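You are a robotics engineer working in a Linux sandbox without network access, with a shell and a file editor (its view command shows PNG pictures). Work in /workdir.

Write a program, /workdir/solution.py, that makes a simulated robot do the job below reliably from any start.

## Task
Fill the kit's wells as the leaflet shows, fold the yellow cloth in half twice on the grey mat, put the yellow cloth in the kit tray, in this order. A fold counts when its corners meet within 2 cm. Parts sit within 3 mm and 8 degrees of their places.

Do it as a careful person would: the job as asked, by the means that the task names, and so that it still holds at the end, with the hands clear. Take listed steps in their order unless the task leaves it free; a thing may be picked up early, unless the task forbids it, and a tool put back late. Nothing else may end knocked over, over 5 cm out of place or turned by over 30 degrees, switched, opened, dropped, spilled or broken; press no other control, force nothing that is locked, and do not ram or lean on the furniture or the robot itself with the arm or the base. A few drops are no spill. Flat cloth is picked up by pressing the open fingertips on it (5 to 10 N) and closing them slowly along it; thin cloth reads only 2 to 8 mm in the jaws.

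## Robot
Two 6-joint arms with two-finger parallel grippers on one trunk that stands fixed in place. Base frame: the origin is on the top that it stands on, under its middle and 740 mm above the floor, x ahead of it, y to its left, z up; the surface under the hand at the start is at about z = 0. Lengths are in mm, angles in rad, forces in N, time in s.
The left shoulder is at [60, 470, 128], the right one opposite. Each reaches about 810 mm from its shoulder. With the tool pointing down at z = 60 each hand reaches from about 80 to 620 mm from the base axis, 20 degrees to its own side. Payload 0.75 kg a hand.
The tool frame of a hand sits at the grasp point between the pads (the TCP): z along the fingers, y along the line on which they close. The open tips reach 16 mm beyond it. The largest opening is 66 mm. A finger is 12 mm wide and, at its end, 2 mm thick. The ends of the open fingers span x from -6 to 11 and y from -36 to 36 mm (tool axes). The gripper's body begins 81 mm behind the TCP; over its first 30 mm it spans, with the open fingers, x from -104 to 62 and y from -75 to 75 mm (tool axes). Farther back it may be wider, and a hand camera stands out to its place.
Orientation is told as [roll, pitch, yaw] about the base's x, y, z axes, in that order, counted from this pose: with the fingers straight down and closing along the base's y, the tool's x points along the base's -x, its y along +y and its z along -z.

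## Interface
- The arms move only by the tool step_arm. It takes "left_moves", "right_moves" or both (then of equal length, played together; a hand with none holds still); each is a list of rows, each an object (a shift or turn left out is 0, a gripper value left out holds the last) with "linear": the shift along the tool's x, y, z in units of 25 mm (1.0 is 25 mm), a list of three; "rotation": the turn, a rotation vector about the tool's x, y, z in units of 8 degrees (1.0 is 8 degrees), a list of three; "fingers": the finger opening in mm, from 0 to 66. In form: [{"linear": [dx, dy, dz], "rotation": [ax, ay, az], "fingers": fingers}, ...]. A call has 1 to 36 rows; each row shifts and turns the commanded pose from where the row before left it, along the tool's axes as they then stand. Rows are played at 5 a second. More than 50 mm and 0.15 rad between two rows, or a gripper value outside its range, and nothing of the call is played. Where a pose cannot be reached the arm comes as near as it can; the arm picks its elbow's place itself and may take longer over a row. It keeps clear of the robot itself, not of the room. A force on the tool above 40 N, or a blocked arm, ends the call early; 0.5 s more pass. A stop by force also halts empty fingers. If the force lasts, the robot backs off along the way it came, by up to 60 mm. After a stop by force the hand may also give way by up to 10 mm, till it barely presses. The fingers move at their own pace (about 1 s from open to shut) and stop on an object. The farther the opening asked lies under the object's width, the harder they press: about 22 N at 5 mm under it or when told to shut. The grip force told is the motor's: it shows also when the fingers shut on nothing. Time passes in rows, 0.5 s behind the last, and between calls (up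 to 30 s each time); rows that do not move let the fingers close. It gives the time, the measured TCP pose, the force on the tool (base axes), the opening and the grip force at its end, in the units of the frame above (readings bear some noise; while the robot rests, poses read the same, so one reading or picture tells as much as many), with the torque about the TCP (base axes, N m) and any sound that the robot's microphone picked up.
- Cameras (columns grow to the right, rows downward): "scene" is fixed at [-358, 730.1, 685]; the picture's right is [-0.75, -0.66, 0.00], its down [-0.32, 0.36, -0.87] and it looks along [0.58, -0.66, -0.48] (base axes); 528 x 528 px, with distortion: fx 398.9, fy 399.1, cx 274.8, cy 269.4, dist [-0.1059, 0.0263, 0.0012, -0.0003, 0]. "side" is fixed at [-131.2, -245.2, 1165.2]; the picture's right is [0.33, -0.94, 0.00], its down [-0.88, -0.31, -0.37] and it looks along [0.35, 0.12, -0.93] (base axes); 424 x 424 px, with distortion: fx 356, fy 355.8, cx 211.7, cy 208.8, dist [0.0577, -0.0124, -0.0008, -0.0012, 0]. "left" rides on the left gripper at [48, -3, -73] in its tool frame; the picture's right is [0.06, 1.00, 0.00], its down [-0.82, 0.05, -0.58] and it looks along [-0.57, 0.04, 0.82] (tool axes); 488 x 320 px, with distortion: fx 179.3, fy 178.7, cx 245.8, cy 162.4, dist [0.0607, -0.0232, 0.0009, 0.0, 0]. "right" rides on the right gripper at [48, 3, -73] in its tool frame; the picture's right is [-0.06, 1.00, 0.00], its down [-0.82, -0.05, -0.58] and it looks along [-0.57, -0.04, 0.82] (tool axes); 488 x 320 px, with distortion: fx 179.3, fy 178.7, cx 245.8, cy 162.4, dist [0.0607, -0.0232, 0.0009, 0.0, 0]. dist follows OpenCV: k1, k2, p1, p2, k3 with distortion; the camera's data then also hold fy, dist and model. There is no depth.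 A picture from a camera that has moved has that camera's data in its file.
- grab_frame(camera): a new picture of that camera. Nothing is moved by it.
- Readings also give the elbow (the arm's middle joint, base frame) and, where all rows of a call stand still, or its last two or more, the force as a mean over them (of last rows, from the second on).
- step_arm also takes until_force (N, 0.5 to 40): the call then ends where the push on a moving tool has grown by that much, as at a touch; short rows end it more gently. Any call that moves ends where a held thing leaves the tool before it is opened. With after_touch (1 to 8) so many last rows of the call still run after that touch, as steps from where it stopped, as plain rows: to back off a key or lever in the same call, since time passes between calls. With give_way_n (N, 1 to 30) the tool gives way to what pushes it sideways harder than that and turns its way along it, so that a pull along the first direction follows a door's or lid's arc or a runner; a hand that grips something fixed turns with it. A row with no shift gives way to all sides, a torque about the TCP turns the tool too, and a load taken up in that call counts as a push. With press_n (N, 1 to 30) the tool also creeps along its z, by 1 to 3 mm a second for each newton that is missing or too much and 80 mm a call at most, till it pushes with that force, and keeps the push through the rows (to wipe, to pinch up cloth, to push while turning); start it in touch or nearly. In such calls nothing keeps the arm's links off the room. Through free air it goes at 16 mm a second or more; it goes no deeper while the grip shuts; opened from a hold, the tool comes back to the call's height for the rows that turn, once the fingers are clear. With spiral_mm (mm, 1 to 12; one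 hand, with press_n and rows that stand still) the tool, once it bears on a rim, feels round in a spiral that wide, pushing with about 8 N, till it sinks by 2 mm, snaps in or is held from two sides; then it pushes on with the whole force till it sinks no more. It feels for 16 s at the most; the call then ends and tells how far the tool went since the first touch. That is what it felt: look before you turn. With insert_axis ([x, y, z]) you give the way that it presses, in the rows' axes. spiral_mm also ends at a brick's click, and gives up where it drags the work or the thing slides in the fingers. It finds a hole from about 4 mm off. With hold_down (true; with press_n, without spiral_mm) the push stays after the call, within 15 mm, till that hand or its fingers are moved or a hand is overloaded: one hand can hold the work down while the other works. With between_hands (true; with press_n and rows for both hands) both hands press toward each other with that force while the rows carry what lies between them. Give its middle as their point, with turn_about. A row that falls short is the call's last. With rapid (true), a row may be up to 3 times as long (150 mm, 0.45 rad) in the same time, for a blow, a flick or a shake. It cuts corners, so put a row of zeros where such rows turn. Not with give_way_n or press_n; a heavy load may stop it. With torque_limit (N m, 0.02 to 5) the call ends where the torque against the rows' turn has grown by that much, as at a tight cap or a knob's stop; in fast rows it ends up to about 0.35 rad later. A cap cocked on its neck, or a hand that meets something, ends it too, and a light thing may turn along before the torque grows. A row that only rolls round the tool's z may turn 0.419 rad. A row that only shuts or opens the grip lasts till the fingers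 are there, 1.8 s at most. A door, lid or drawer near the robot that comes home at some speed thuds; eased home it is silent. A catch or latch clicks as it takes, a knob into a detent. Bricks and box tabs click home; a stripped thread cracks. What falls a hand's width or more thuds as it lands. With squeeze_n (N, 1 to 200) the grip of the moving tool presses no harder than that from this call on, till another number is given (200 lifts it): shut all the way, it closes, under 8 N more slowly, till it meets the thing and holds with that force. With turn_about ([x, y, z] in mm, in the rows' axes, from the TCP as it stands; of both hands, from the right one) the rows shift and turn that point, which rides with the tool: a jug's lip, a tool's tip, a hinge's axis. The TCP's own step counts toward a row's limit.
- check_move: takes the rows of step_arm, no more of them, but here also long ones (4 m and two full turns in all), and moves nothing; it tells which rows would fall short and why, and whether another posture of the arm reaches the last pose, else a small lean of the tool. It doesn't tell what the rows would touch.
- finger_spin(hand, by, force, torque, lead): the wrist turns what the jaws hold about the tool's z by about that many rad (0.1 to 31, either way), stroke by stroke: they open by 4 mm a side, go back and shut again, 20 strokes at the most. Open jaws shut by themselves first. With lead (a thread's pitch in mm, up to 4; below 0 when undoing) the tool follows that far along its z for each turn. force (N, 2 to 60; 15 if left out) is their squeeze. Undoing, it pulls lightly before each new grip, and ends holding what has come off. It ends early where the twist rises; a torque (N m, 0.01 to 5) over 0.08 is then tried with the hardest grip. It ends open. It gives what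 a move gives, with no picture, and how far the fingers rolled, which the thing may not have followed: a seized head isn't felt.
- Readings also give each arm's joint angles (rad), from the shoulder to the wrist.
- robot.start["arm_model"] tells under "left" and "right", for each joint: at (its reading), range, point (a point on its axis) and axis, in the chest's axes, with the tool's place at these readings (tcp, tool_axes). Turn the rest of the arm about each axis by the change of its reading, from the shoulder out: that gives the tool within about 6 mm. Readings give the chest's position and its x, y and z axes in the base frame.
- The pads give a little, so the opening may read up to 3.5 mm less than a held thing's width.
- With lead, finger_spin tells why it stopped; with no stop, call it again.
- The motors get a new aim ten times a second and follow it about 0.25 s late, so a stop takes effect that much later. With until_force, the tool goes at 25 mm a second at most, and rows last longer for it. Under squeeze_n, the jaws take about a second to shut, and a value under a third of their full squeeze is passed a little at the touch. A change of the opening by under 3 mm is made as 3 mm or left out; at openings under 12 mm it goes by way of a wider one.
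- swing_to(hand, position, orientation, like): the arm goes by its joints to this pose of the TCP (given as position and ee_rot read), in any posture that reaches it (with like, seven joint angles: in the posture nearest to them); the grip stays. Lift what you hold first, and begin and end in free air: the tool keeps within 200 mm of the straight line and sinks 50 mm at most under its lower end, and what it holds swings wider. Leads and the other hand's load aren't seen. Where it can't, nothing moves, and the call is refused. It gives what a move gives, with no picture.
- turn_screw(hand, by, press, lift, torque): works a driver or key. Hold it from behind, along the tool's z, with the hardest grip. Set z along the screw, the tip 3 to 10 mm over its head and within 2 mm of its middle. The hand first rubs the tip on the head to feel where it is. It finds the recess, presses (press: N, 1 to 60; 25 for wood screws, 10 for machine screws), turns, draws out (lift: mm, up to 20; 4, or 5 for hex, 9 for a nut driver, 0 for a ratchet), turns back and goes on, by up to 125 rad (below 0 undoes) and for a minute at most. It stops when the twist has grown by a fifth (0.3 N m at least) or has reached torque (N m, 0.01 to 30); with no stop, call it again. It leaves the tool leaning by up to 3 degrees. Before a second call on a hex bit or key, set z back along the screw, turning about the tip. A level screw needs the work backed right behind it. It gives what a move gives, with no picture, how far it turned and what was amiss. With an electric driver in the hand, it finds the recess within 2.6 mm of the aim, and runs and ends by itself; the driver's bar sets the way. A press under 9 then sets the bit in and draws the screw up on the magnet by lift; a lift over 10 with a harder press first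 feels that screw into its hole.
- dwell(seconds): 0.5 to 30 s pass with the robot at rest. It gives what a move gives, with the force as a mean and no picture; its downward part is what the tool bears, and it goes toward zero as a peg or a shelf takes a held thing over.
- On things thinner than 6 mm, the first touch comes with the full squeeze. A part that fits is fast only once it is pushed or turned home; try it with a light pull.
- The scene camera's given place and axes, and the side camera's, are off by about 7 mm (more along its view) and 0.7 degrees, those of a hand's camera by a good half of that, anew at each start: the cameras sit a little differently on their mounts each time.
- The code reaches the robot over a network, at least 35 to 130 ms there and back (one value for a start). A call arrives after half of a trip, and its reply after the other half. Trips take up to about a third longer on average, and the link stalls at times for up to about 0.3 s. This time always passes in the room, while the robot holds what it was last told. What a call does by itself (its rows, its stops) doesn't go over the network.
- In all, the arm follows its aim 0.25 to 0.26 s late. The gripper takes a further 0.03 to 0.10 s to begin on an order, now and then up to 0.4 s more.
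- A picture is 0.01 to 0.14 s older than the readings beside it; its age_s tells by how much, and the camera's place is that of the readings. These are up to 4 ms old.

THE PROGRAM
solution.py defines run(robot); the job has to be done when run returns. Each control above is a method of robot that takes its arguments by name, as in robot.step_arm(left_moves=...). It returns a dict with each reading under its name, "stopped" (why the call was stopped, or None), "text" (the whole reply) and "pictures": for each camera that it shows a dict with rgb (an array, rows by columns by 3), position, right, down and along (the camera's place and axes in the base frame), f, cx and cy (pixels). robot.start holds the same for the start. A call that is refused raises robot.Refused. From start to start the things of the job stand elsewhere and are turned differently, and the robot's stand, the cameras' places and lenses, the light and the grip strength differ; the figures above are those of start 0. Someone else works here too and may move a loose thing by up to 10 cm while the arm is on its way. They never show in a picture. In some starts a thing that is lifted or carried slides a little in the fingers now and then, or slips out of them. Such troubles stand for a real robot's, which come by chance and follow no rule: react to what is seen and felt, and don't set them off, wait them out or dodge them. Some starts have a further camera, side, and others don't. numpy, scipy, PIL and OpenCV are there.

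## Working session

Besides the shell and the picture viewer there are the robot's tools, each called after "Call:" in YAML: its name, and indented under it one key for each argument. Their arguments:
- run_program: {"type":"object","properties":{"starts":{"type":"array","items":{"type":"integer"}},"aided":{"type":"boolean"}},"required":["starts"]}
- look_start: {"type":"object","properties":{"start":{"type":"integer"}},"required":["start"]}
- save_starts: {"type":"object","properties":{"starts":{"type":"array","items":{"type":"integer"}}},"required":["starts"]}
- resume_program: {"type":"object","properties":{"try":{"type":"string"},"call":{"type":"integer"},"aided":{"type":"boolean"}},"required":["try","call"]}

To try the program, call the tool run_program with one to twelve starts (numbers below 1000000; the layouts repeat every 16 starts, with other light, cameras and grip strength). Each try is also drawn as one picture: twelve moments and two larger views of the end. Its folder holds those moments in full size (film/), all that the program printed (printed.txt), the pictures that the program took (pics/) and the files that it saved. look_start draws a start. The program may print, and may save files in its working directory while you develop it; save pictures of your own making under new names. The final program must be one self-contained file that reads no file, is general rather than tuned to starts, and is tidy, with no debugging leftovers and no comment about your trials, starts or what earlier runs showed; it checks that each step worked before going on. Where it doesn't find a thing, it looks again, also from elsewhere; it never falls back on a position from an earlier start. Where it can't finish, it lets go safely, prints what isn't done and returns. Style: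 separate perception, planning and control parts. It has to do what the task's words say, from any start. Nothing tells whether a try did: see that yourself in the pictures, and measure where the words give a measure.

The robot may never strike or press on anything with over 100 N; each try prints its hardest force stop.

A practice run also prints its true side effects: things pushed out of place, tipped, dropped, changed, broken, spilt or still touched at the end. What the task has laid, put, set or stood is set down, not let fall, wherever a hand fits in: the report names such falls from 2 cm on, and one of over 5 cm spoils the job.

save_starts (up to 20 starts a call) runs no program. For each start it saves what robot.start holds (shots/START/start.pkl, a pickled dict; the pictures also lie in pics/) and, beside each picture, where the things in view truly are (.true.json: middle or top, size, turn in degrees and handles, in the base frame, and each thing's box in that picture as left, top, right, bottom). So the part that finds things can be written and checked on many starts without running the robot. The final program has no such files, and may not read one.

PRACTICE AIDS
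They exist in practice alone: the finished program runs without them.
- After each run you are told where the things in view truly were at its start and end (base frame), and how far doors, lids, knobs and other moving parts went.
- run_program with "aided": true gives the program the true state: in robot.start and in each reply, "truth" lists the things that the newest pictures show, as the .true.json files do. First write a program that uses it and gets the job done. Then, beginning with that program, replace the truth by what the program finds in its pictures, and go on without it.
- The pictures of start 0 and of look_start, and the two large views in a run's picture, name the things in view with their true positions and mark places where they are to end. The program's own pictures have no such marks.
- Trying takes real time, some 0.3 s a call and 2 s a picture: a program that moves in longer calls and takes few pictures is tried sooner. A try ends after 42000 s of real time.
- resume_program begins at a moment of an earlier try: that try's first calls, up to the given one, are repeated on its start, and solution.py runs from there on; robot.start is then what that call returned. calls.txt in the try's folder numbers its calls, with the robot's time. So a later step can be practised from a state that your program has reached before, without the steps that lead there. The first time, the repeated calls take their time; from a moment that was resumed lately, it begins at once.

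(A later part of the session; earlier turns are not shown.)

```bash
cd /workdir && for s in 169 170 171 172 173 174; do echo == $s; grep -E "PARAM|RESULT|HINDERED|STOP|FORCED|LOOK|Trace|PRINT" runs/041_start$s/log.txt | sed -E 's/\] LOOK ([a-z ]+) [0-9]+ \[\[.*\]\] (\[[^]]*\])/] LOOK \1/' | cut -c1-200; done
```

```text
== 169
[0 0s] PARAM 131 70
[136 175s] LOOK none 0.25 59.0 | seen 22 [112, 159, 160, 177] 17.8 58.7 not
[152 198s] LOOK pull 0.74 43.0 | seen 70 [150, 272, 295, 317] 30.6 15.6 not
[168 220s] LOOK pull 0.85 29.0 | seen 81 [222, 257, 303, 304] 14.0 23.6 not
[197 277s] LOOK spread away 0.82 25.0 | seen 78 [214, 269, 292, 296] 11.6 10.1 not
[213 300s] LOOK slide near 0.91 26.0 | seen 87 [239, 293, 294, 302] 13.1 8.5 not
[229 322s] LOOK slide away 0.91 20.0 | seen 86 [236, 292, 296, 302] 12.6 11.2 not
[245 345s] LOOK slide near 0.98 21.0 | seen 93 [280, 294, 296, 296] 3.2 19.1 not
[261 367s] LOOK pull 0.99 20.0 | seen 94 [282, 294, 295, 298] 2.5 13.1 not
[277 388s] LOOK pull 1.0 22.0 | seen 96 [293, 294, 294, 295] 0.9 12.9 not
[293 409s] LOOK pull 1.0 23.0 | seen 95 [291, 294, 295, 296] 1.4 12.1 not
[321 464s] RESULT first fold pairs [6, 44, 267, 269, 297, 299] C [[-132, -150, 5], [-102, -118, 1], [-131, 149, 2], [-136, 147, 6]] 12.0 | seen 49 [147, 147, 296, 298] 1.2 3.3 ok
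[356 537s] RESULT second fold pairs [7, 25, 25, 27, 32, 32] C [[-90, -92, 1], [-87, -69, 9], [-110, -88, 16], [-108, -89, 22]] 22.0 | seen 25 [147, 151, 151, 151] 2.1 3.8 ok
[392 577s] RESULT smooth pairs [7, 25, 26, 27, 30, 30] C [[-119, -73, 1], [-110, -50, 10], [-134, -65, 19], [-130, -66, 25]] 25.0 | seen 25 [148, 150, 150, 152] 1.3 6.7 ok
[392 577s] FORCED
[427 636s] LOOK peel 0.38 40.0 | seen 36 [112, 164, 220, 301] 46.6 18.9 not
[463 722s] LOOK spread near 0.92 17.0 | seen 87 [232, 286, 294, 298] 13.8 36.6 not
[479 744s] LOOK slide away 0.95 18.0 | seen 91 [236, 295, 303, 308] 12.3 25.8 not
[495 767s] LOOK slide near 0.95 16.0 | seen 91 [231, 293, 305, 306] 13.7 33.6 not
[511 789s] LOOK slide away 0.97 17.0 | seen 92 [245, 294, 302, 307] 10.8 22.0 not
[527 812s] LOOK pull 0.97 14.0 | seen 92 [258, 293, 297, 303] 8.8 18.3 not
[543 840s] LOOK pull 0.96 16.0 | seen 92 [253, 290, 301, 305] 10.9 20.6 not
[559 860s] LOOK pull 0.97 15.0 | seen 93 [260, 294, 300, 301] 8.2 15.9 not
== 170
[0 0s] PARAM 134 55
[124 161s] LOOK none 0.23 64.0 | seen 20 [57, 135, 179, 185] 58.1 28.9 not
[140 184s] LOOK pull 0.56 46.0 | seen 54 [159, 191, 307, 321] 43.4 33.3 not
[156 208s] LOOK pull 0.76 33.0 | seen 73 [217, 244, 298, 304] 21.2 15.2 not
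[172 228s] LOOK pull 0.88 25.0 | seen 84 [209, 289, 312, 318] 22.7 16.7 not
[199 282s] LOOK spread near 0.9 20.0 | seen 86 [258, 268, 295, 295] 2.8 12.5 not
[215 304s] LOOK slide away 0.98 21.0 | seen 93 [275, 292, 294, 303] 6.8 8.3 not
[231 326s] LOOK slide near 0.97 17.0 | seen 93 [275, 292, 293, 303] 7.2 10.7 not
[247 348s] LOOK slide away 1.0 7.0 | seen 96 [292, 294, 294, 298] 1.3 3.4 ok
[273 402s] RESULT first fold pairs [2, 4, 296, 296, 298, 299] C [[-133, 145, 3], [-131, -151, 4], [-130, -150, 2], [-131, 148, 1]] 10.0 | seen 49 [147, 148, 294, 300] 1.4 4.0 ok
[306 462s] RESULT second fold pairs [5, 5, 5, 11, 13, 16] C [[-105, -96, 6], [-94, -100, 1], [-105, -98, 1], [-109, -97, 3]] 20.0 | seen 25 [145, 152, 153, 153] 2.9 3.9 ok
[337 498s] RESULT smooth pairs [4, 7, 8, 10, 11, 13] C [[-130, -75, 7], [-124, -81, 1], [-135, -79, 2], [-136, -76, 4]] 12.0 | seen 25 [145, 150, 151, 155] 3.1 2.6 ok
[337 498s] FORCED
[361 539s] LOOK peel 0.4 41.0 | seen 37 [96, 156, 270, 270] 8.5 17.5 not
[371 558s] HINDERED a hand met something
[380 572s] LOOK none 0.4 41.0 | seen 37 [96, 156, 270, 271] 8.4 17.8 not
[429 675s] LOOK spread near 0.83 37.0 | seen 80 [259, 260, 273, 291] 2.4 22.3 not
[445 697s] LOOK slide away 0.97 14.0 | seen 93 [287, 287, 292, 295] 1.0 6.9 ok
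[475 755s] RESULT first fold pairs [4, 4, 294, 294, 295, 296] C [[-132, 147, 2], [-128, -147, 3], [-130, -149, 1], [-128, 147, 1]] 11.0 | seen 48 [146, 147, 292, 299] 1.8 4.8 ok
[508 814s] RESULT second fold pairs [5, 5, 6, 14, 14, 18] C [[-104, -96, 5], [-90, -99, 1], [-105, -98, 1], [-108, -95, 2]] 22.0 | seen 25 [146, 149, 150, 153] 3.5 2.9 ok
[542 852s] RESULT smooth pairs [4, 6, 6, 11, 14, 16] C [[-131, -69, 6], [-122, -73, 1], [-135, -71, 2], [-136, -67, 3]] 16.0 | seen 25 [146, 148, 148, 154] 3.4 2.9 ok
[570 885s] RESULT stow pairs [4, 5, 6, 7, 7, 9] C [[-136, -62, 10], [-133, -65, 5], [-140, -64, 6], [-139, -61, 8]] 20.0 | seen 24 [145, 146, 148, 152] 3.3 2.6 ok
[570 885s] PRINT Done: the wells are filled, and the cloth is folded twice and lies in the tray.
== 171
[0 0s] PARAM 128 70
[132 160s] LOOK none 0.23 61.0 | seen 21 [76, 150, 168, 206] 41.0 42.1 not
[148 182s] LOOK pull 0.68 48.0 | seen 64 [192, 220, 305, 308] 24.5 17.8 not
[164 202s] LOOK pull 0.93 30.0 | seen 89 [256, 283, 299, 305] 15.2 17.0 not
[194 255s] LOOK spread away 0.9 26.0 | seen 87 [262, 266, 294, 295] 0.6 4.7 not
[210 276s] LOOK slide near 1.0 8.0 | seen 96 [293, 293, 294, 296] 0.3 2.8 ok
[238 326s] RESULT first fold pairs [9, 10, 292, 294, 294, 296] C [[-135, 149, 3], [-131, -144, 12], [-130, -142, 2], [-127, 152, 1]] 14.0 | seen 49 [147, 149, 295, 298] 1.1 4.4 ok
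[273 389s] RESULT second fold pairs [3, 13, 23, 25, 36, 38] C [[-91, -102, 6], [-110, -86, 1], [-121, -80, 2], [-92, -100, 4]] 26.0 | seen 26 [144, 145, 165, 168] 10.9 17.7 not
[302 436s] LOOK peel 0.41 31.0 | seen 38 [113, 163, 249, 347] 76.0 27.9 not
[318 455s] LOOK shift 0.5 23.0 | seen 47 [124, 152, 290, 316] 10.4 28.4 not
[342 502s] HINDERED a hand has caught more than the top layer
[351 514s] LOOK none 0.49 21.0 | seen 46 [131, 150, 288, 309] 8.1 23.0 not
[378 567s] HINDERED a hand has caught more than the top layer
[387 576s] LOOK none 0.49 22.0 | seen 45 [132, 149, 290, 302] 5.3 18.4 not
[425 648s] LOOK spread near 0.48 30.0 | seen 45 [173, 188, 192, 361] 46.7 19.5 not
[441 672s] LOOK pull 0.58 20.0 | seen 54 [145, 177, 312, 325] 30.0 42.0 not
[457 691s] LOOK pull 0.61 22.0 | seen 58 [142, 183, 319, 325] 33.4 45.5 not
[481 721s] LOOK pull 0.79 17.0 | seen 75 [198, 208, 337, 343] 40.9 47.0 not
[497 745s] LOOK pull 0.79 16.0 | seen 75 [187, 207, 350, 352] 44.0 45.3 not
[513 764s] LOOK pull 0.81 16.0 | seen 76 [210, 226, 314, 316] 24.7 45.7 not
[549 850s] HINDERED a hand has caught more than the top layer
[558 859s] LOOK none 0.79 17.0 | seen 75 [184, 222, 347, 350] 42.5 40.9 not
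[606 959s] LOOK spread near 0.76 21.0 | seen 72 [182, 271, 292, 296] 22.9 19.3 not
== 172
[0 0s] PARAM 131 55
[144 198s] LOOK none 0.27 59.0 | seen 24 [77, 157, 199, 203] 35.9 58.3 not
[160 221s] LOOK pull 0.63 32.0 | seen 60 [113, 190, 304, 340] 30.6 71.0 not
[176 245s] LOOK pull 0.88 31.0 | seen 84 [202, 289, 314, 314] 20.1 18.4 not
[190 266s] LOOK none 0.88 31.0 | seen 84 [201, 292, 313, 315] 19.7 15.6 not
[217 321s] LOOK spread near 0.95 16.0 | seen 92 [258, 294, 301, 302] 9.4 4.9 not
[233 343s] LOOK slide away 1.0 10.0 | seen 96 [292, 293, 296, 296] 1.3 2.8 ok
[262 397s] RESULT first fold pairs [30, 60, 270, 297, 300, 327] C [[-99, 144, 4], [-87, -152, 8], [-140, -123, 2], [-100, 174, 1]] 21.0 | seen 52 [141, 163, 307, 310] 6.5 14.6 not
[275 422s] LOOK none 0.55 21.0 | seen 52 [139, 165, 308, 310] 6.4 14.4 not
[282 442s] HINDERED a hand met something
[291 454s] LOOK none 0.55 21.0 | seen 52 [140, 164, 308, 311] 6.4 14.0 not
[304 480s] LOOK none 0.55 21.0 | seen 52 [141, 163, 305, 311] 7.2 15.0 not
[350 578s] LOOK spread near 0.44 37.0 | seen 41 [149, 193, 206, 263] 18.8 67.2 not
[366 602s] LOOK pull 0.59 42.0 | seen 55 [73, 277, 306, 326] 59.6 15.8 not
[379 625s] LOOK none 0.59 42.0 | seen 55 [76, 274, 308, 327] 59.7 16.3 not
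[424 706s] HINDERED a hand has missed the cloth
[433 718s] LOOK none 0.58 42.0 | seen 55 [84, 265, 305, 317] 57.3 14.4 not
[476 799s] LOOK spread away 0.75 25.0 | seen 71 [214, 237, 283, 285] 8.9 17.7 not
[489 827s] LOOK none 0.75 25.0 | seen 71 [215, 236, 284, 284] 8.1 16.6 not
[517 888s] LOOK spread near 0.91 15.0 | seen 88 [269, 276, 284, 297] 4.2 6.5 not
== 173
[0 0s] PARAM 134 70
[136 171s] LOOK none 0.26 59.0 | seen 24 [88, 154, 202, 203] 32.2 66.3 not
[152 193s] LOOK pull 0.52 46.0 | seen 51 [129, 163, 262, 315] 33.9 80.3 not
[168 216s] LOOK pull 0.72 31.0 | seen 70 [183, 216, 331, 334] 41.3 24.5 not
[184 237s] LOOK pull 0.7 31.0 | seen 67 [180, 217, 333, 340] 40.6 20.6 not
[200 266s] LOOK pull 0.75 30.0 | seen 73 [199, 226, 333, 334] 37.2 21.5 not
[216 286s] LOOK pull 0.73 30.0 | seen 69 [185, 224, 309, 338] 36.8 19.9 not
[232 312s] LOOK pull 0.86 26.0 | seen 83 [194, 295, 320, 321] 22.9 20.2 not
[260 365s] LOOK spread away 0.78 28.0 | seen 75 [181, 277, 296, 301] 18.9 13.7 not
[289 418s] LOOK spread near 0.89 20.0 | seen 86 [256, 271, 291, 299] 5.1 10.5 not
[305 439s] LOOK slide away 0.97 17.0 | seen 94 [288, 288, 293, 297] 3.8 8.7 ok
[332 486s] RESULT first fold pairs [4, 5, 295, 297, 298, 300] C [[-133, 139, 2], [-114, -157, 5], [-113, -155, 2], [-131, 143, 1]] 10.0 | seen 49 [149, 149, 297, 300] 1.5 3.6 ok
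[369 557s] RESULT second fold pairs [5, 5, 7, 12, 16, 16] C [[-103, -103, 6], [-92, -105, 1], [-108, -101, 1], [-108, -105, 4]] 17.0 | seen 25 [148, 149, 151, 152] 2.5 2.8 ok
[399 589s] RESULT smooth pairs [6, 7, 12, 14, 15, 15] C [[-119, -86, 8], [-117, -87, 1], [-131, -82, 1], [-130, -86, 5]] 16.0 | seen 25 [146, 149, 150, 158] 3.2 3.2 ok
[412 607s] HINDERED a hand has missed the cloth
[421 616s] LOOK none 0.27 19.0 | seen 25 [146, 148, 152, 157] 3.1 5.8 ok
[433 635s] HINDERED a hand has missed the cloth
[442 643s] LOOK none 0.27 20.0 | seen 25 [146, 146, 154, 158] 4.2 6.9 ok
[473 679s] RESULT stow pairs [5, 7, 8, 25, 29, 30] C [[-112, -72, 11], [-134, -64, 5], [-138, -59, 6], [-139, -61, 11]] 27.0 | seen 25 [142, 145, 154, 159] 5.8 11.1 not
[496 718s] LOOK peel 0.27 26.0 | seen 26 [138, 153, 159, 168] 8.7 10.8 not
[526 765s] LOOK peel 0.41 31.0 | seen 39 [131, 160, 234, 323] 48.5 15.4 not
[563 839s] LOOK spread near 0.88 21.0 | seen 84 [254, 269, 287, 291] 5.0 11.3 not
[579 860s] LOOK slide away 0.97 14.0 | seen 94 [287, 288, 295, 295] 1.7 11.1 not
[595 880s] LOOK slide near 0.98 14.0 | seen 94 [287, 293, 295, 295] 2.1 14.0 not
== 174
[0 0s] PARAM 128 55
[128 162s] LOOK none 0.3 64.0 | seen 27 [98, 182, 185, 202] 18.9 41.0 not
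[144 184s] LOOK pull 0.81 38.0 | seen 77 [175, 290, 307, 316] 23.2 9.5 not
[160 205s] LOOK pull 0.96 29.0 | seen 91 [263, 288, 296, 302] 11.4 17.2 not
[176 232s] LOOK pull 1.0 11.0 | seen 95 [290, 291, 294, 296] 2.8 5.2 ok
[206 285s] RESULT first fold pairs [7, 9, 292, 293, 297, 298] C [[-134, 143, 2], [-123, -150, 12], [-123, -149, 5], [-127, 149, 2]] 12.0 | seen 49 [148, 148, 296, 300] 1.8 4.3 ok
[244 354s] RESULT second fold pairs [5, 7, 8, 10, 14, 16] C [[-111, -94, 7], [-100, -87, 1], [-110, -88, 1], [-115, -90, 6]] 20.0 | seen 25 [147, 149, 152, 153] 1.7 2.1 ok
[278 391s] RESULT smooth pairs [5, 5, 7, 9, 10, 12] C [[-134, -68, 7], [-127, -65, 1], [-136, -65, 1], [-138, -64, 6]] 15.0 | seen 25 [145, 148, 150, 152] 1.8 1.7 ok
[313 430s] RESULT stow pairs [4, 5, 7, 7, 7, 9] C [[-132, -67, 11], [-134, -63, 5], [-138, -62, 6], [-138, -62, 11]] 17.0 | seen 24 [145, 147, 148, 150] 1.2 1.9 ok
[313 430s] FORCED
[346 499s] LOOK peel 0.41 37.0 | seen 37 [106, 166, 241, 289] 37.5 12.1 not
[381 588s] LOOK spread near 0.88 37.0 | seen 84 [251, 265, 289, 301] 11.3 15.0 not
[397 609s] LOOK slide away 0.97 14.0 | seen 93 [275, 294, 295, 296] 2.1 19.2 not
[413 631s] LOOK slide near 0.96 17.0 | seen 93 [269, 286, 293, 304] 7.8 14.6 not
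[429 653s] LOOK slide away 0.98 11.0 | seen 94 [280, 295, 295, 296] 1.7 19.3 not
[445 676s] LOOK pull 0.99 11.0 | seen 95 [291, 292, 293, 295] 0.6 19.4 not
[461 695s] LOOK pull 1.0 10.0 | seen 96 [287, 294, 296, 299] 2.1 3.8 ok
[487 749s] RESULT first fold pairs [4, 9, 296, 297, 298, 300] C [[-132, 150, 9], [-127, -145, 3], [-129, -148, 1], [-128, 152, 1]] 13.0 | seen 49 [148, 148, 294, 300] 2.2 4.9 ok
[521 815s] RESULT second fold pairs [2, 9, 10, 11, 11, 15] C [[-112, -91, 13], [-104, -95, 1], [-114, -93, 2], [-114, -92, 4]] 17.0 | seen 25 [146, 151, 151, 152] 1.5 3.4 ok
[550 847s] RESULT smooth pairs [2, 9, 10, 11, 11, 15] C [[-135, -65, 13], [-127, -70, 1], [-137, -67, 2], [-137, -66, 4]] 15.0 | seen 25 [147, 151, 151, 151] 1.1 3.5 ok
[581 882s] RESULT stow pairs [3, 5, 6, 12, 15, 15] C [[-134, -68, 20], [-132, -71, 5], [-137, -71, 6], [-137, -69, 8]] 20.0 | seen 24 [144, 146, 149, 150] 2.2 2.3 ok
[581 882s] PRINT Done: the wells are filled, and the cloth is folded twice and lies in the tray.
```

```bash
cd /workdir && cat dev/clasp_an.py; cat dev/peek3.py; for s in 163 164 165 166 167 168 169 170 173 174; do echo == $s; awk '/RESULT second fold/{p=1} /MOVE (peel|spread|pull|shift)/{p=0} p' runs/041_start$s/log.txt | grep -E "stands|clasp down|pinched|RESULT|HIND" | cut -c1-170; done
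```

```text
import sys,re; sys.path.insert(0,'/workdir/dev')
from an import *
for run in sys.argv[1:]:
    L,sc,vs=calibrated(run); S=L['keep']['snaps']; off=L['keep']['off']; arm=L['keep']['arms']['right']
    for n,i in enumerate([j for j,s in enumerate(S) if s[0]=='clasp down']):
        out=[]
        for tag,a,b in S[i:i+2]:
            v=[v for v in vs if a<=v.index<b and v.hand=='right'][0]; pose=arm.true_pose(v.joints); t=L['calls'][b-1]['truth']['yellow cloth']
            out.append((v,pose,off(np.array(t['own_corners'])),t['top_z']))
        v,pose,C,top=out[0]; ax=unit((pose(TIP)-C.mean(0))*[1,1,0]); ax=unit(pose.R[:,1]*[1,1,0])*np.sign(pose.R[:,1]@ax)
        f=placed(*pose(TIP)[:2],bearing(ax)); g=f.inverse()
        side=np.sign(pose.R[:,1]@ax)
        fin=lambda pose,gap,s: g(pose(TIP+s*side*gap/2*Y))
        # fold edge in the picture at height 10, at y=-25..25
        xs=np.arange(-15,30,.25); e=[]
        for y in (-20,20,40):
            pts=f(np.c_[xs,0*xs+y,0*xs+10]); val,seen=v.lookup(v.yellowness,v.project(pts)); k=np.flatnonzero((val>.45)&seen); e.append(xs[k[-1]] if len(k) else np.nan)
        i0,i1=fin(pose,v.gap,-1),fin(out[1][1],out[1][0].gap,-1); o0=fin(pose,v.gap,1)
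        d=(g(out[1][2])-g(C))[:,0]
        print(run[9:],n,'BAD ' if np.ptp(d)>5 else 'good','edge-inner',np.array(e)-i0[0],'inner z',round(i0[2],1),'outer z',round(o0[2],1),'inner moved',i1-i0,'corners moved',d,'back',round(np.median(g(C)[:,0])-i0[0]),'top',top,out[1][3],'gap',out[1][0].gap)
import sys,re; sys.path.insert(0,'/workdir/dev')
from an import *
# peek3.py cam cols RUN/k...  : the k-th 'clasp down' snap and the one after it
ims=[];lab=[]
for x in sys.argv[3:]:
    run,k=x.split('/'); L=load(run); S=L['keep']['snaps']; i=[j for j,s in enumerate(S) if s[0]=='clasp down'][int(k)]
    for tag,a,b in S[i:i+2]:
        for c in L['calls'][a:b]:
            if c['name']=='grab_frame' and c['kw']['camera']==sys.argv[1]:
                im=np.asarray(c['reply']['pictures'][sys.argv[1]]['rgb'])[40:240,115:375].astype(float)
                y=(im[...,0]+im[...,1])/2-im[...,2]>50; lo,hi=np.percentile(im[y][:,1],[1,99.5]); g=np.clip((im[...,1]-lo)/(hi-lo),0,1)*215+40
                im=np.where(y[...,None],g[...,None]*[1,1,.6],im*.8)
                ims.append(cv2.resize(np.clip(im,0,255),None,fx=1.8,fy=1.8,interpolation=cv2.INTER_CUBIC)); lab.append(f"{x[9:]} {tag}")
sheet(ims,int(sys.argv[2]),labels=lab)
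== 163
[270 397s] RESULT second fold pairs [8, 11, 13, 18, 18, 24] C [[-92, -106, 9], [-94, -83, 1], [-100, -92, 2], [-102, -98, 7]] 29.0 | seen 25 [146, 147, 151, 154] 3.0 6.3 
[293 429s] stands r [ 0.2 -1.  -1.1]
[295 429s] clasp down [[-143, -77, 8], [-141, -55, 1], [-149, -62, 2], [-151, -68, 6]] [[0, 0, 5]] [38.1] 31.0
[296 431s] pinched r 3N gap 3.4
[316 450s] RESULT smooth pairs [7, 10, 12, 16, 17, 23] C [[-108, -86, 9], [-110, -64, 1], [-116, -72, 3], [-116, -78, 6]] 31.0 | seen 25 [145, 147, 151, 154] 3.8 7.5 not
== 164
[229 344s] RESULT second fold pairs [4, 8, 9, 15, 15, 17] C [[-103, -98, 8], [-108, -85, 1], [-115, -87, 2], [-115, -88, 6]] 26.0 | seen 26 [147, 151, 154, 158] 3.8 8.6 o
[240 360s] stands r [ 0.3  0.1 -0.7]
[242 360s] clasp down [[-145, -74, 8], [-148, -60, 1], [-155, -62, 2], [-155, -62, 6]] [[0, 0, 5]] [37.9] 26.0
[243 362s] pinched r 0N gap 0.0
[245 367s] HINDERED a hand has missed the cloth
[261 388s] stands r [-0.  -0.2  0. ]
[263 388s] clasp down [[-138, -76, 7], [-144, -63, 1], [-152, -64, 2], [-150, -64, 6]] [[0, 0, 5]] [37.9] 26.0
[264 391s] pinched r 0N gap 0.0
[266 395s] HINDERED a hand has missed the cloth
[286 419s] clasp down [[-126, -78, 7], [-136, -63, 1], [-143, -64, 2], [-142, -65, 6]] [[0, 0, 3]] [37.6] 26.0
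[287 421s] pinched r 4N gap 4.0
[306 439s] RESULT smooth pairs [6, 6, 8, 23, 27, 28] C [[-116, -75, 6], [-131, -58, 1], [-137, -57, 1], [-136, -57, 7]] 22.0 | seen 25 [145, 147, 154, 161] 4.7 13.8 not
== 165
[322 446s] RESULT second fold pairs [3, 6, 7, 11, 15, 16] C [[-106, -92, 6], [-91, -93, 1], [-102, -90, 1], [-107, -93, 4]] 20.0 | seen 25 [148, 149, 152, 152] 1.2 2.3 ok
[332 459s] stands r [ 0.5 -1.5 -0.9]
[334 459s] clasp down [[-146, -72, 6], [-132, -74, 1], [-143, -71, 1], [-147, -73, 4]] [[0, 0, 4]] [37.9] 20.0
[335 461s] pinched r 2N gap 3.6
[355 479s] RESULT smooth pairs [4, 4, 4, 11, 11, 14] C [[-132, -68, 6], [-123, -73, 1], [-134, -69, 2], [-136, -68, 5]] 14.0 | seen 25 [147, 150, 150, 151] 0.9 2.4 ok
[365 492s] stands r [0.4 0.5 0.4]
[367 492s] clasp down [[-146, -72, 6], [-137, -76, 1], [-148, -73, 2], [-150, -72, 5]] [[0, 0, 6]] [37.6] 14.0
[368 494s] pinched r 3N gap 3.8
[383 510s] RESULT stow pairs [4, 6, 6, 6, 8, 10] C [[-139, -65, 11], [-135, -69, 5], [-140, -65, 5], [-143, -64, 10]] 17.0 | seen 24 [147, 147, 147, 149] 0.6 1.4 ok
== 166
[279 417s] RESULT second fold pairs [2, 7, 7, 19, 19, 25] C [[-97, -94, 1], [-114, -89, 6], [-119, -84, 5], [-113, -87, 7]] 32.0 | seen 25 [147, 147, 158, 159] 4.4 11.9 o
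[288 430s] stands r [-0.2  0.2 -0.9]
[290 430s] clasp down [[-136, -73, 1], [-152, -64, 6], [-157, -58, 5], [-151, -62, 7]] [[0, 0, 5]] [38.4] 33.0
[291 432s] pinched r 0N gap 0.0
[293 447s] HINDERED a hand has missed the cloth
[312 470s] stands r [-0.8  0.9 -0.1]
[314 470s] clasp down [[-135, -67, 1], [-150, -59, 6], [-154, -53, 5], [-144, -61, 6]] [[0, 0, 5]] [37.8] 34.0
[315 472s] pinched r -1N gap 0.0
[317 476s] HINDERED a hand has missed the cloth
[337 500s] clasp down [[-127, -67, 1], [-143, -58, 6], [-146, -52, 5], [-136, -61, 6]] [[0, 0, 2]] [37.8] 34.0
[338 502s] pinched r 5N gap 4.4
[357 519s] RESULT smooth pairs [6, 9, 13, 15, 17, 21] C [[-124, -75, 1], [-135, -66, 7], [-137, -60, 7], [-122, -68, 7]] 34.0 | seen 24 [141, 146, 150, 158] 6.6 9.1 not
[547 828s] RESULT second fold pairs [5, 6, 8, 9, 9, 10] C [[-105, -94, 1], [-112, -91, 4], [-114, -94, 7], [-105, -92, 7]] 23.0 | seen 25 [146, 149, 152, 155] 2.1 4.4 ok
[559 845s] stands r [ 0.6 -0.8 -0.2]
[561 845s] clasp down [[-144, -70, 1], [-151, -66, 5], [-153, -69, 7], [-143, -68, 7]] [[0, 0, 5]] [37.8] 23.0
[562 847s] pinched r -1N gap 0.0
[564 851s] HINDERED a hand has missed the cloth
[582 874s] stands r [-0.7  0.4 -0.3]
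[584 874s] clasp down [[-140, -72, 1], [-147, -68, 5], [-148, -71, 7], [-137, -71, 7]] [[0, 0, 4]] [38.0] 23.0
[585 876s] pinched r 0N gap 0.0
[587 881s] HINDERED a hand has missed the cloth
[607 905s] clasp down [[-133, -74, 1], [-139, -70, 5], [-140, -72, 8], [-127, -73, 7]] [[0, 0, 3]] [38.0] 24.0
[608 907s] pinched r 1N gap 3.6
[627 924s] RESULT smooth pairs [4, 9, 10, 12, 17, 18] C [[-127, -65, 1], [-134, -61, 5], [-135, -63, 8], [-117, -64, 7]] 29.0 | seen 24 [146, 147, 147, 151] 1.0 2.6 ok
[638 938s] stands r [-0.1  0.5 -0.2]
[640 938s] clasp down [[-146, -69, 1], [-153, -65, 5], [-153, -68, 8], [-136, -68, 7]] [[0, 0, 6]] [37.8] 30.0
[641 940s] pinched r 1N gap 2.1
[658 959s] RESULT stow pairs [3, 9, 12, 30, 34, 36] C [[-151, -52, 5], [-156, -48, 12], [-158, -46, 14], [-122, -52, 10]] 39.0 | seen 25 [145, 147, 149, 170] 6.9 4.2 not
== 167
[286 427s] RESULT second fold pairs [4, 10, 11, 16, 19, 19] C [[-108, -92, 11], [-93, -96, 1], [-108, -92, 1], [-108, -96, 11]] 19.0 | seen 25 [147, 150, 151, 152] 2.2 3.
[299 444s] stands r [-0.2  1.4  0.7]
[301 444s] clasp down [[-152, -65, 11], [-138, -71, 1], [-153, -64, 1], [-153, -69, 11]] [[0, 0, 6]] [37.8] 18.0
[302 447s] pinched r 2N gap 5.5
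[321 464s] RESULT smooth pairs [9, 10, 12, 15, 16, 16] C [[-127, -76, 12], [-122, -77, 1], [-136, -71, 1], [-135, -75, 10]] 25.0 | seen 25 [147, 148, 150, 161] 3.7 3.9 no
[573 886s] RESULT second fold pairs [2, 5, 6, 10, 11, 12] C [[-119, -87, 12], [-112, -83, 4], [-121, -83, 8], [-122, -84, 10]] 19.0 | seen 25 [148, 149, 151, 155] 2.0 2.8
[579 897s] stands r [ 0.3 -1.1  0.3]
[581 897s] clasp down [[-153, -73, 12], [-146, -70, 4], [-155, -68, 8], [-156, -69, 10]] [[0, 0, 5]] [37.8] 19.0
[582 899s] pinched r 2N gap 5.3
[601 916s] RESULT smooth pairs [2, 5, 6, 9, 11, 11] C [[-136, -69, 12], [-128, -67, 5], [-137, -65, 8], [-138, -65, 10]] 19.0 | seen 25 [148, 149, 150, 152] 1.2 2.8 ok
[609 928s] stands r [ 0.4  0.4 -0.2]
[611 928s] clasp down [[-152, -73, 12], [-144, -70, 5], [-153, -69, 8], [-154, -68, 10]] [[0, 0, 6]] [38.1] 19.0
[612 930s] pinched r 2N gap 5.3
[629 948s] RESULT stow pairs [2, 3, 4, 6, 9, 9] C [[-134, -66, 17], [-129, -66, 9], [-134, -64, 13], [-135, -64, 15]] 18.0 | seen 24 [146, 147, 149, 149] 1.3 1.5 ok
== 168
[278 428s] RESULT second fold pairs [5, 5, 6, 7, 9, 10] C [[-108, -89, 10], [-107, -91, 1], [-112, -89, 1], [-111, -91, 6]] 13.0 | seen 25 [149, 149, 151, 153] 2.0 2.0 ok
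[287 442s] stands r [ 0.   0.  -1.2]
[289 442s] clasp down [[-143, -70, 10], [-141, -72, 1], [-147, -70, 1], [-147, -72, 6]] [[0, 0, 4]] [38.1] 18.0
[290 444s] pinched r 0N gap 4.6
[308 462s] RESULT smooth pairs [5, 5, 6, 7, 8, 8] C [[-128, -75, 9], [-127, -76, 1], [-131, -74, 1], [-132, -77, 6]] 14.0 | seen 25 [149, 149, 151, 152] 2.1 1.8 ok
[502 789s] RESULT second fold pairs [1, 3, 4, 12, 13, 14] C [[-104, -104, 5], [-91, -103, 1], [-102, -106, 2], [-104, -104, 4]] 18.0 | seen 25 [148, 150, 151, 151] 2.4 3.
[512 804s] stands r [ 0.1 -0.7  0.3]
[514 804s] clasp down [[-148, -68, 5], [-136, -71, 1], [-148, -71, 2], [-149, -70, 4]] [[0, 0, 5]] [38.1] 16.0
[515 807s] pinched r 1N gap 5.4
[535 826s] RESULT smooth pairs [2, 3, 5, 10, 11, 12] C [[-126, -83, 6], [-115, -84, 1], [-125, -86, 2], [-126, -84, 4]] 16.0 | seen 25 [147, 150, 150, 152] 2.5 1.9 ok
[544 840s] stands r [-0.5  0.7  0.8]
[546 840s] clasp down [[-149, -68, 6], [-137, -70, 1], [-147, -70, 2], [-148, -69, 4]] [[0, 0, 6]] [37.5] 16.0
[547 842s] pinched r 1N gap 3.8
[563 860s] RESULT stow pairs [1, 2, 4, 5, 7, 8] C [[-143, -52, 10], [-137, -55, 5], [-142, -54, 7], [-143, -53, 9]] 17.0 | seen 24 [145, 147, 147, 149] 2.0 1.9 ok
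== 169
[356 537s] RESULT second fold pairs [7, 25, 25, 27, 32, 32] C [[-90, -92, 1], [-87, -69, 9], [-110, -88, 16], [-108, -89, 22]] 22.0 | seen 25 [147, 151, 151, 151] 2.1 3.8
[369 555s] stands r [ 1.2  0.1 -1.7]
[371 555s] clasp down [[-131, -74, 1], [-123, -51, 9], [-149, -67, 18], [-146, -67, 25]] [[0, 0, 4]] [37.7] 25.0
[372 558s] pinched r 1N gap 3.4
[392 577s] RESULT smooth pairs [7, 25, 26, 27, 30, 30] C [[-119, -73, 1], [-110, -50, 10], [-134, -65, 19], [-130, -66, 25]] 25.0 | seen 25 [148, 150, 150, 152] 1.3 6.7 o
== 170
[306 462s] RESULT second fold pairs [5, 5, 5, 11, 13, 16] C [[-105, -96, 6], [-94, -100, 1], [-105, -98, 1], [-109, -97, 3]] 20.0 | seen 25 [145, 152, 153, 153] 2.9 3.9 o
[316 478s] stands r [ 0.  -0.2  0.8]
[318 478s] clasp down [[-149, -69, 6], [-139, -75, 1], [-149, -71, 1], [-154, -69, 3]] [[0, 0, 6]] [37.7] 18.0
[319 480s] pinched r 3N gap 4.4
[337 498s] RESULT smooth pairs [4, 7, 8, 10, 11, 13] C [[-130, -75, 7], [-124, -81, 1], [-135, -79, 2], [-136, -76, 4]] 12.0 | seen 25 [145, 150, 151, 155] 3.1 2.6 ok
[508 814s] RESULT second fold pairs [5, 5, 6, 14, 14, 18] C [[-104, -96, 5], [-90, -99, 1], [-105, -98, 1], [-108, -95, 2]] 22.0 | seen 25 [146, 149, 150, 153] 3.5 2.9 ok
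[520 832s] stands r [0.1 1.3 0.3]
[522 832s] clasp down [[-149, -64, 5], [-137, -69, 1], [-151, -66, 1], [-153, -63, 2]] [[0, 0, 6]] [37.7] 20.0
[523 834s] pinched r 1N gap 4.9
[542 852s] RESULT smooth pairs [4, 6, 6, 11, 14, 16] C [[-131, -69, 6], [-122, -73, 1], [-135, -71, 2], [-136, -67, 3]] 16.0 | seen 25 [146, 148, 148, 154] 3.4 2.9 ok
[551 865s] stands r [-0.3 -0.6  0.1]
[553 865s] clasp down [[-152, -64, 6], [-143, -69, 1], [-157, -66, 2], [-157, -63, 3]] [[0, 0, 6]] [38.0] 15.0
[554 868s] pinched r 3N gap 4.9
[570 885s] RESULT stow pairs [4, 5, 6, 7, 7, 9] C [[-136, -62, 10], [-133, -65, 5], [-140, -64, 6], [-139, -61, 8]] 20.0 | seen 24 [145, 146, 148, 152] 3.3 2.6 ok
== 173
[369 557s] RESULT second fold pairs [5, 5, 7, 12, 16, 16] C [[-103, -103, 6], [-92, -105, 1], [-108, -101, 1], [-108, -105, 4]] 17.0 | seen 25 [148, 149, 151, 152] 2.5 2.
[376 569s] stands r [-0.8 -0.2  0.6]
[378 569s] clasp down [[-153, -66, 6], [-142, -71, 1], [-157, -64, 1], [-158, -68, 4]] [[0, 0, 6]] [37.6] 17.0
[379 571s] pinched r 4N gap 3.8
[399 589s] RESULT smooth pairs [6, 7, 12, 14, 15, 15] C [[-119, -86, 8], [-117, -87, 1], [-131, -82, 1], [-130, -86, 5]] 16.0 | seen 25 [146, 149, 150, 158] 3.2 3.2 ok
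[407 601s] stands r [ 0.4 -1.2  0.3]
[409 601s] clasp down [[-149, -69, 8], [-148, -70, 1], [-161, -62, 1], [-160, -67, 5]] [[0, 0, 5]] [38.1] 16.0
[410 603s] pinched r 0N gap 0.0
[412 607s] HINDERED a hand has missed the cloth
[428 628s] stands r [ 0.3 -0.4  0.5]
[430 628s] clasp down [[-141, -72, 8], [-143, -71, 1], [-157, -64, 1], [-156, -67, 6]] [[0, 0, 5]] [37.9] 19.0
[431 630s] pinched r 1N gap 0.0
[433 635s] HINDERED a hand has missed the cloth
[455 659s] clasp down [[-133, -70, 8], [-136, -67, 1], [-149, -60, 1], [-148, -64, 6]] [[0, 0, 3]] [37.8] 20.0
[456 662s] pinched r 4N gap 3.4
[473 679s] RESULT stow pairs [5, 7, 8, 25, 29, 30] C [[-112, -72, 11], [-134, -64, 5], [-138, -59, 6], [-139, -61, 11]] 27.0 | seen 25 [142, 145, 154, 159] 5.8 11.1 not
== 174
[244 354s] RESULT second fold pairs [5, 7, 8, 10, 14, 16] C [[-111, -94, 7], [-100, -87, 1], [-110, -88, 1], [-115, -90, 6]] 20.0 | seen 25 [147, 149, 152, 153] 1.7 2.1 o
[256 371s] stands r [ 0.9 -0.3 -0.6]
[258 371s] clasp down [[-144, -74, 7], [-133, -68, 1], [-143, -69, 1], [-147, -70, 6]] [[0, 0, 5]] [38.0] 21.0
[259 373s] pinched r 0N gap 3.4
[278 391s] RESULT smooth pairs [5, 5, 7, 9, 10, 12] C [[-134, -68, 7], [-127, -65, 1], [-136, -65, 1], [-138, -64, 6]] 15.0 | seen 25 [145, 148, 150, 152] 1.8 1.7 ok
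[293 410s] stands r [-0.7  0.1 -0.3]
[295 410s] clasp down [[-146, -71, 7], [-140, -68, 1], [-148, -68, 1], [-149, -68, 6]] [[0, 0, 5]] [38.2] 15.0
[296 412s] pinched r 2N gap 3.4
[313 430s] RESULT stow pairs [4, 5, 7, 7, 7, 9] C [[-132, -67, 11], [-134, -63, 5], [-138, -62, 6], [-138, -62, 11]] 17.0 | seen 24 [145, 147, 148, 150] 1.2 1.9 ok
[521 815s] RESULT second fold pairs [2, 9, 10, 11, 11, 15] C [[-112, -91, 13], [-104, -95, 1], [-114, -93, 2], [-114, -92, 4]] 17.0 | seen 25 [146, 151, 151, 152] 1.5 3.4
[527 826s] stands r [ 0.2 -0.1 -0.1]
[529 826s] clasp down [[-145, -70, 13], [-138, -74, 1], [-148, -72, 2], [-148, -71, 4]] [[0, 0, 6]] [37.7] 16.0
[530 829s] pinched r 1N gap 3.4
[550 847s] RESULT smooth pairs [2, 9, 10, 11, 11, 15] C [[-135, -65, 13], [-127, -70, 1], [-137, -67, 2], [-137, -66, 4]] 15.0 | seen 25 [147, 151, 151, 151] 1.1 3.5 ok
[562 863s] stands r [0.7 0.2 0.6]
[564 863s] clasp down [[-145, -72, 13], [-137, -77, 1], [-147, -74, 2], [-147, -73, 4]] [[0, 0, 6]] [38.0] 15.0
[565 865s] pinched r 2N gap 3.6
[581 882s] RESULT stow pairs [3, 5, 6, 12, 15, 15] C [[-134, -68, 20], [-132, -71, 5], [-137, -71, 6], [-137, -69, 8]] 20.0 | seen 24 [144, 146, 149, 150] 2.2 2.3 ok
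```

```bash
cd /workdir && cat dev/an.py | head -60; python3 dev/peek3.py right 4 041_start164/0 041_start164/2 041_start166/0 041_start166/3 041_start166/6 041_start173/1 041_start163/0 041_start168/0
```

```text
import sys,pickle,glob
sys.path.insert(0,'/workdir/dev')
import numpy as np, cv2
from prog import *
import prog as P
np.set_printoptions(precision=1,suppress=True,linewidth=200)
def load(run):
    f=open(glob.glob(f'/workdir/runs/{run}*/log.pkl')[0] if 'start' not in run else f'/workdir/runs/{run}/log.pkl','rb'); L=dict(calls=[])
    while True:
        try: x=pickle.load(f)
        except (EOFError,pickle.UnpicklingError): break
        L.update(x) if 'keep' in x else L['calls'].append(x)
    if 'first' in L.get('keep',{}): L['calls'][0]=L['keep']['first']
    return L
def sheet(ims,cols,path='/tmp/s.png',scale=1,labels=None):
    ims=[np.clip(i,0,255).astype(np.uint8) for i in ims]
    ims=[np.dstack([i]*3) if i.ndim==2 else i for i in ims]
    if scale!=1: ims=[cv2.resize(i,None,fx=scale,fy=scale,interpolation=cv2.INTER_CUBIC if scale>1 else cv2.INTER_AREA) for i in ims]
    h=max(i.shape[0] for i in ims); w=max(i.shape[1] for i in ims); rows=-(-len(ims)//cols)
    S=np.zeros((rows*h,cols*w,3),np.uint8)
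    for k,i in enumerate(ims):
        i=i.copy()
        if labels: cv2.putText(i,str(labels[k]),(3,14),0,0.45,(255,0,255),1)
        S[k//cols*h:k//cols*h+i.shape[0],k%cols*w:k%cols*w+i.shape[1]]=i
    cv2.imwrite(path,S[...,::-1])
def dots(im,px,col=(255,0,0),s=1,r=1):
    for p in np.reshape(px,(-1,2)):
        if abs(p).max()<5000: cv2.circle(im,tuple(int(round(v*16)) for v in ((p+.5)*s-.5)),int(r*16),col,-1,cv2.LINE_AA,4)
def big(v,s): return cv2.resize(np.clip(v.rgb,0,255).astype(np.uint8),None,fx=s,fy=s,interpolation=cv2.INTER_CUBIC)
def grabs(L,cam=None):
    return [(i,c) for i,c in enumerate(L['calls']) if c['name']=='grab_frame' and (cam is None or c['kw']['camera']==cam)]
def rebuild(L,upto=None):
    """driver + hand views from a log"""
    class R: start=L['calls'][0]['reply']
    d=Driver(R()); views=[]; mounts={'left':[],'right':[]}
    for i,c in enumerate(L['calls'][:upto]):
        if c['name']=='grab_frame':
            cam=c['kw']['camera']; v=View(c['reply']['pictures'][cam]); v.index=i; v.truth=c['truth']
            if cam in d.hands:
                h=d.hands[cam]; v.hand=cam; v.gap=h.gap; mounts[cam].append(h.read.inverse()*v.read_pose); views.append(v)
        elif 'left_position' in c['reply']: d.take(c['reply'])
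    for n,a in d.arms.items():
        if mounts[n]: a.mount=Pose(np.mean([m.p for m in mounts[n]],0),Rotation.from_matrix([m.R for m in mounts[n]]).mean().as_matrix())
    for v in views: a=d.arms[v.hand]; v.joints=a.read_joints(v.read_pose*a.mount.inverse())
    return d,views
def calibrated(run):
    """log, scene, all hand views with calibrated poses"""
    L=load(run); d,views=rebuild(L); arms=L['keep']['arms']
    for v in views:
        a=arms[v.hand]; v.joints=a.read_joints(v.read_pose*a.mount.inverse()); v.pose=a.true_pose(v.joints)*a.true_mount(); v.hide_fingers(a.true_mount())
    return L,L['keep']['scene'],views
```

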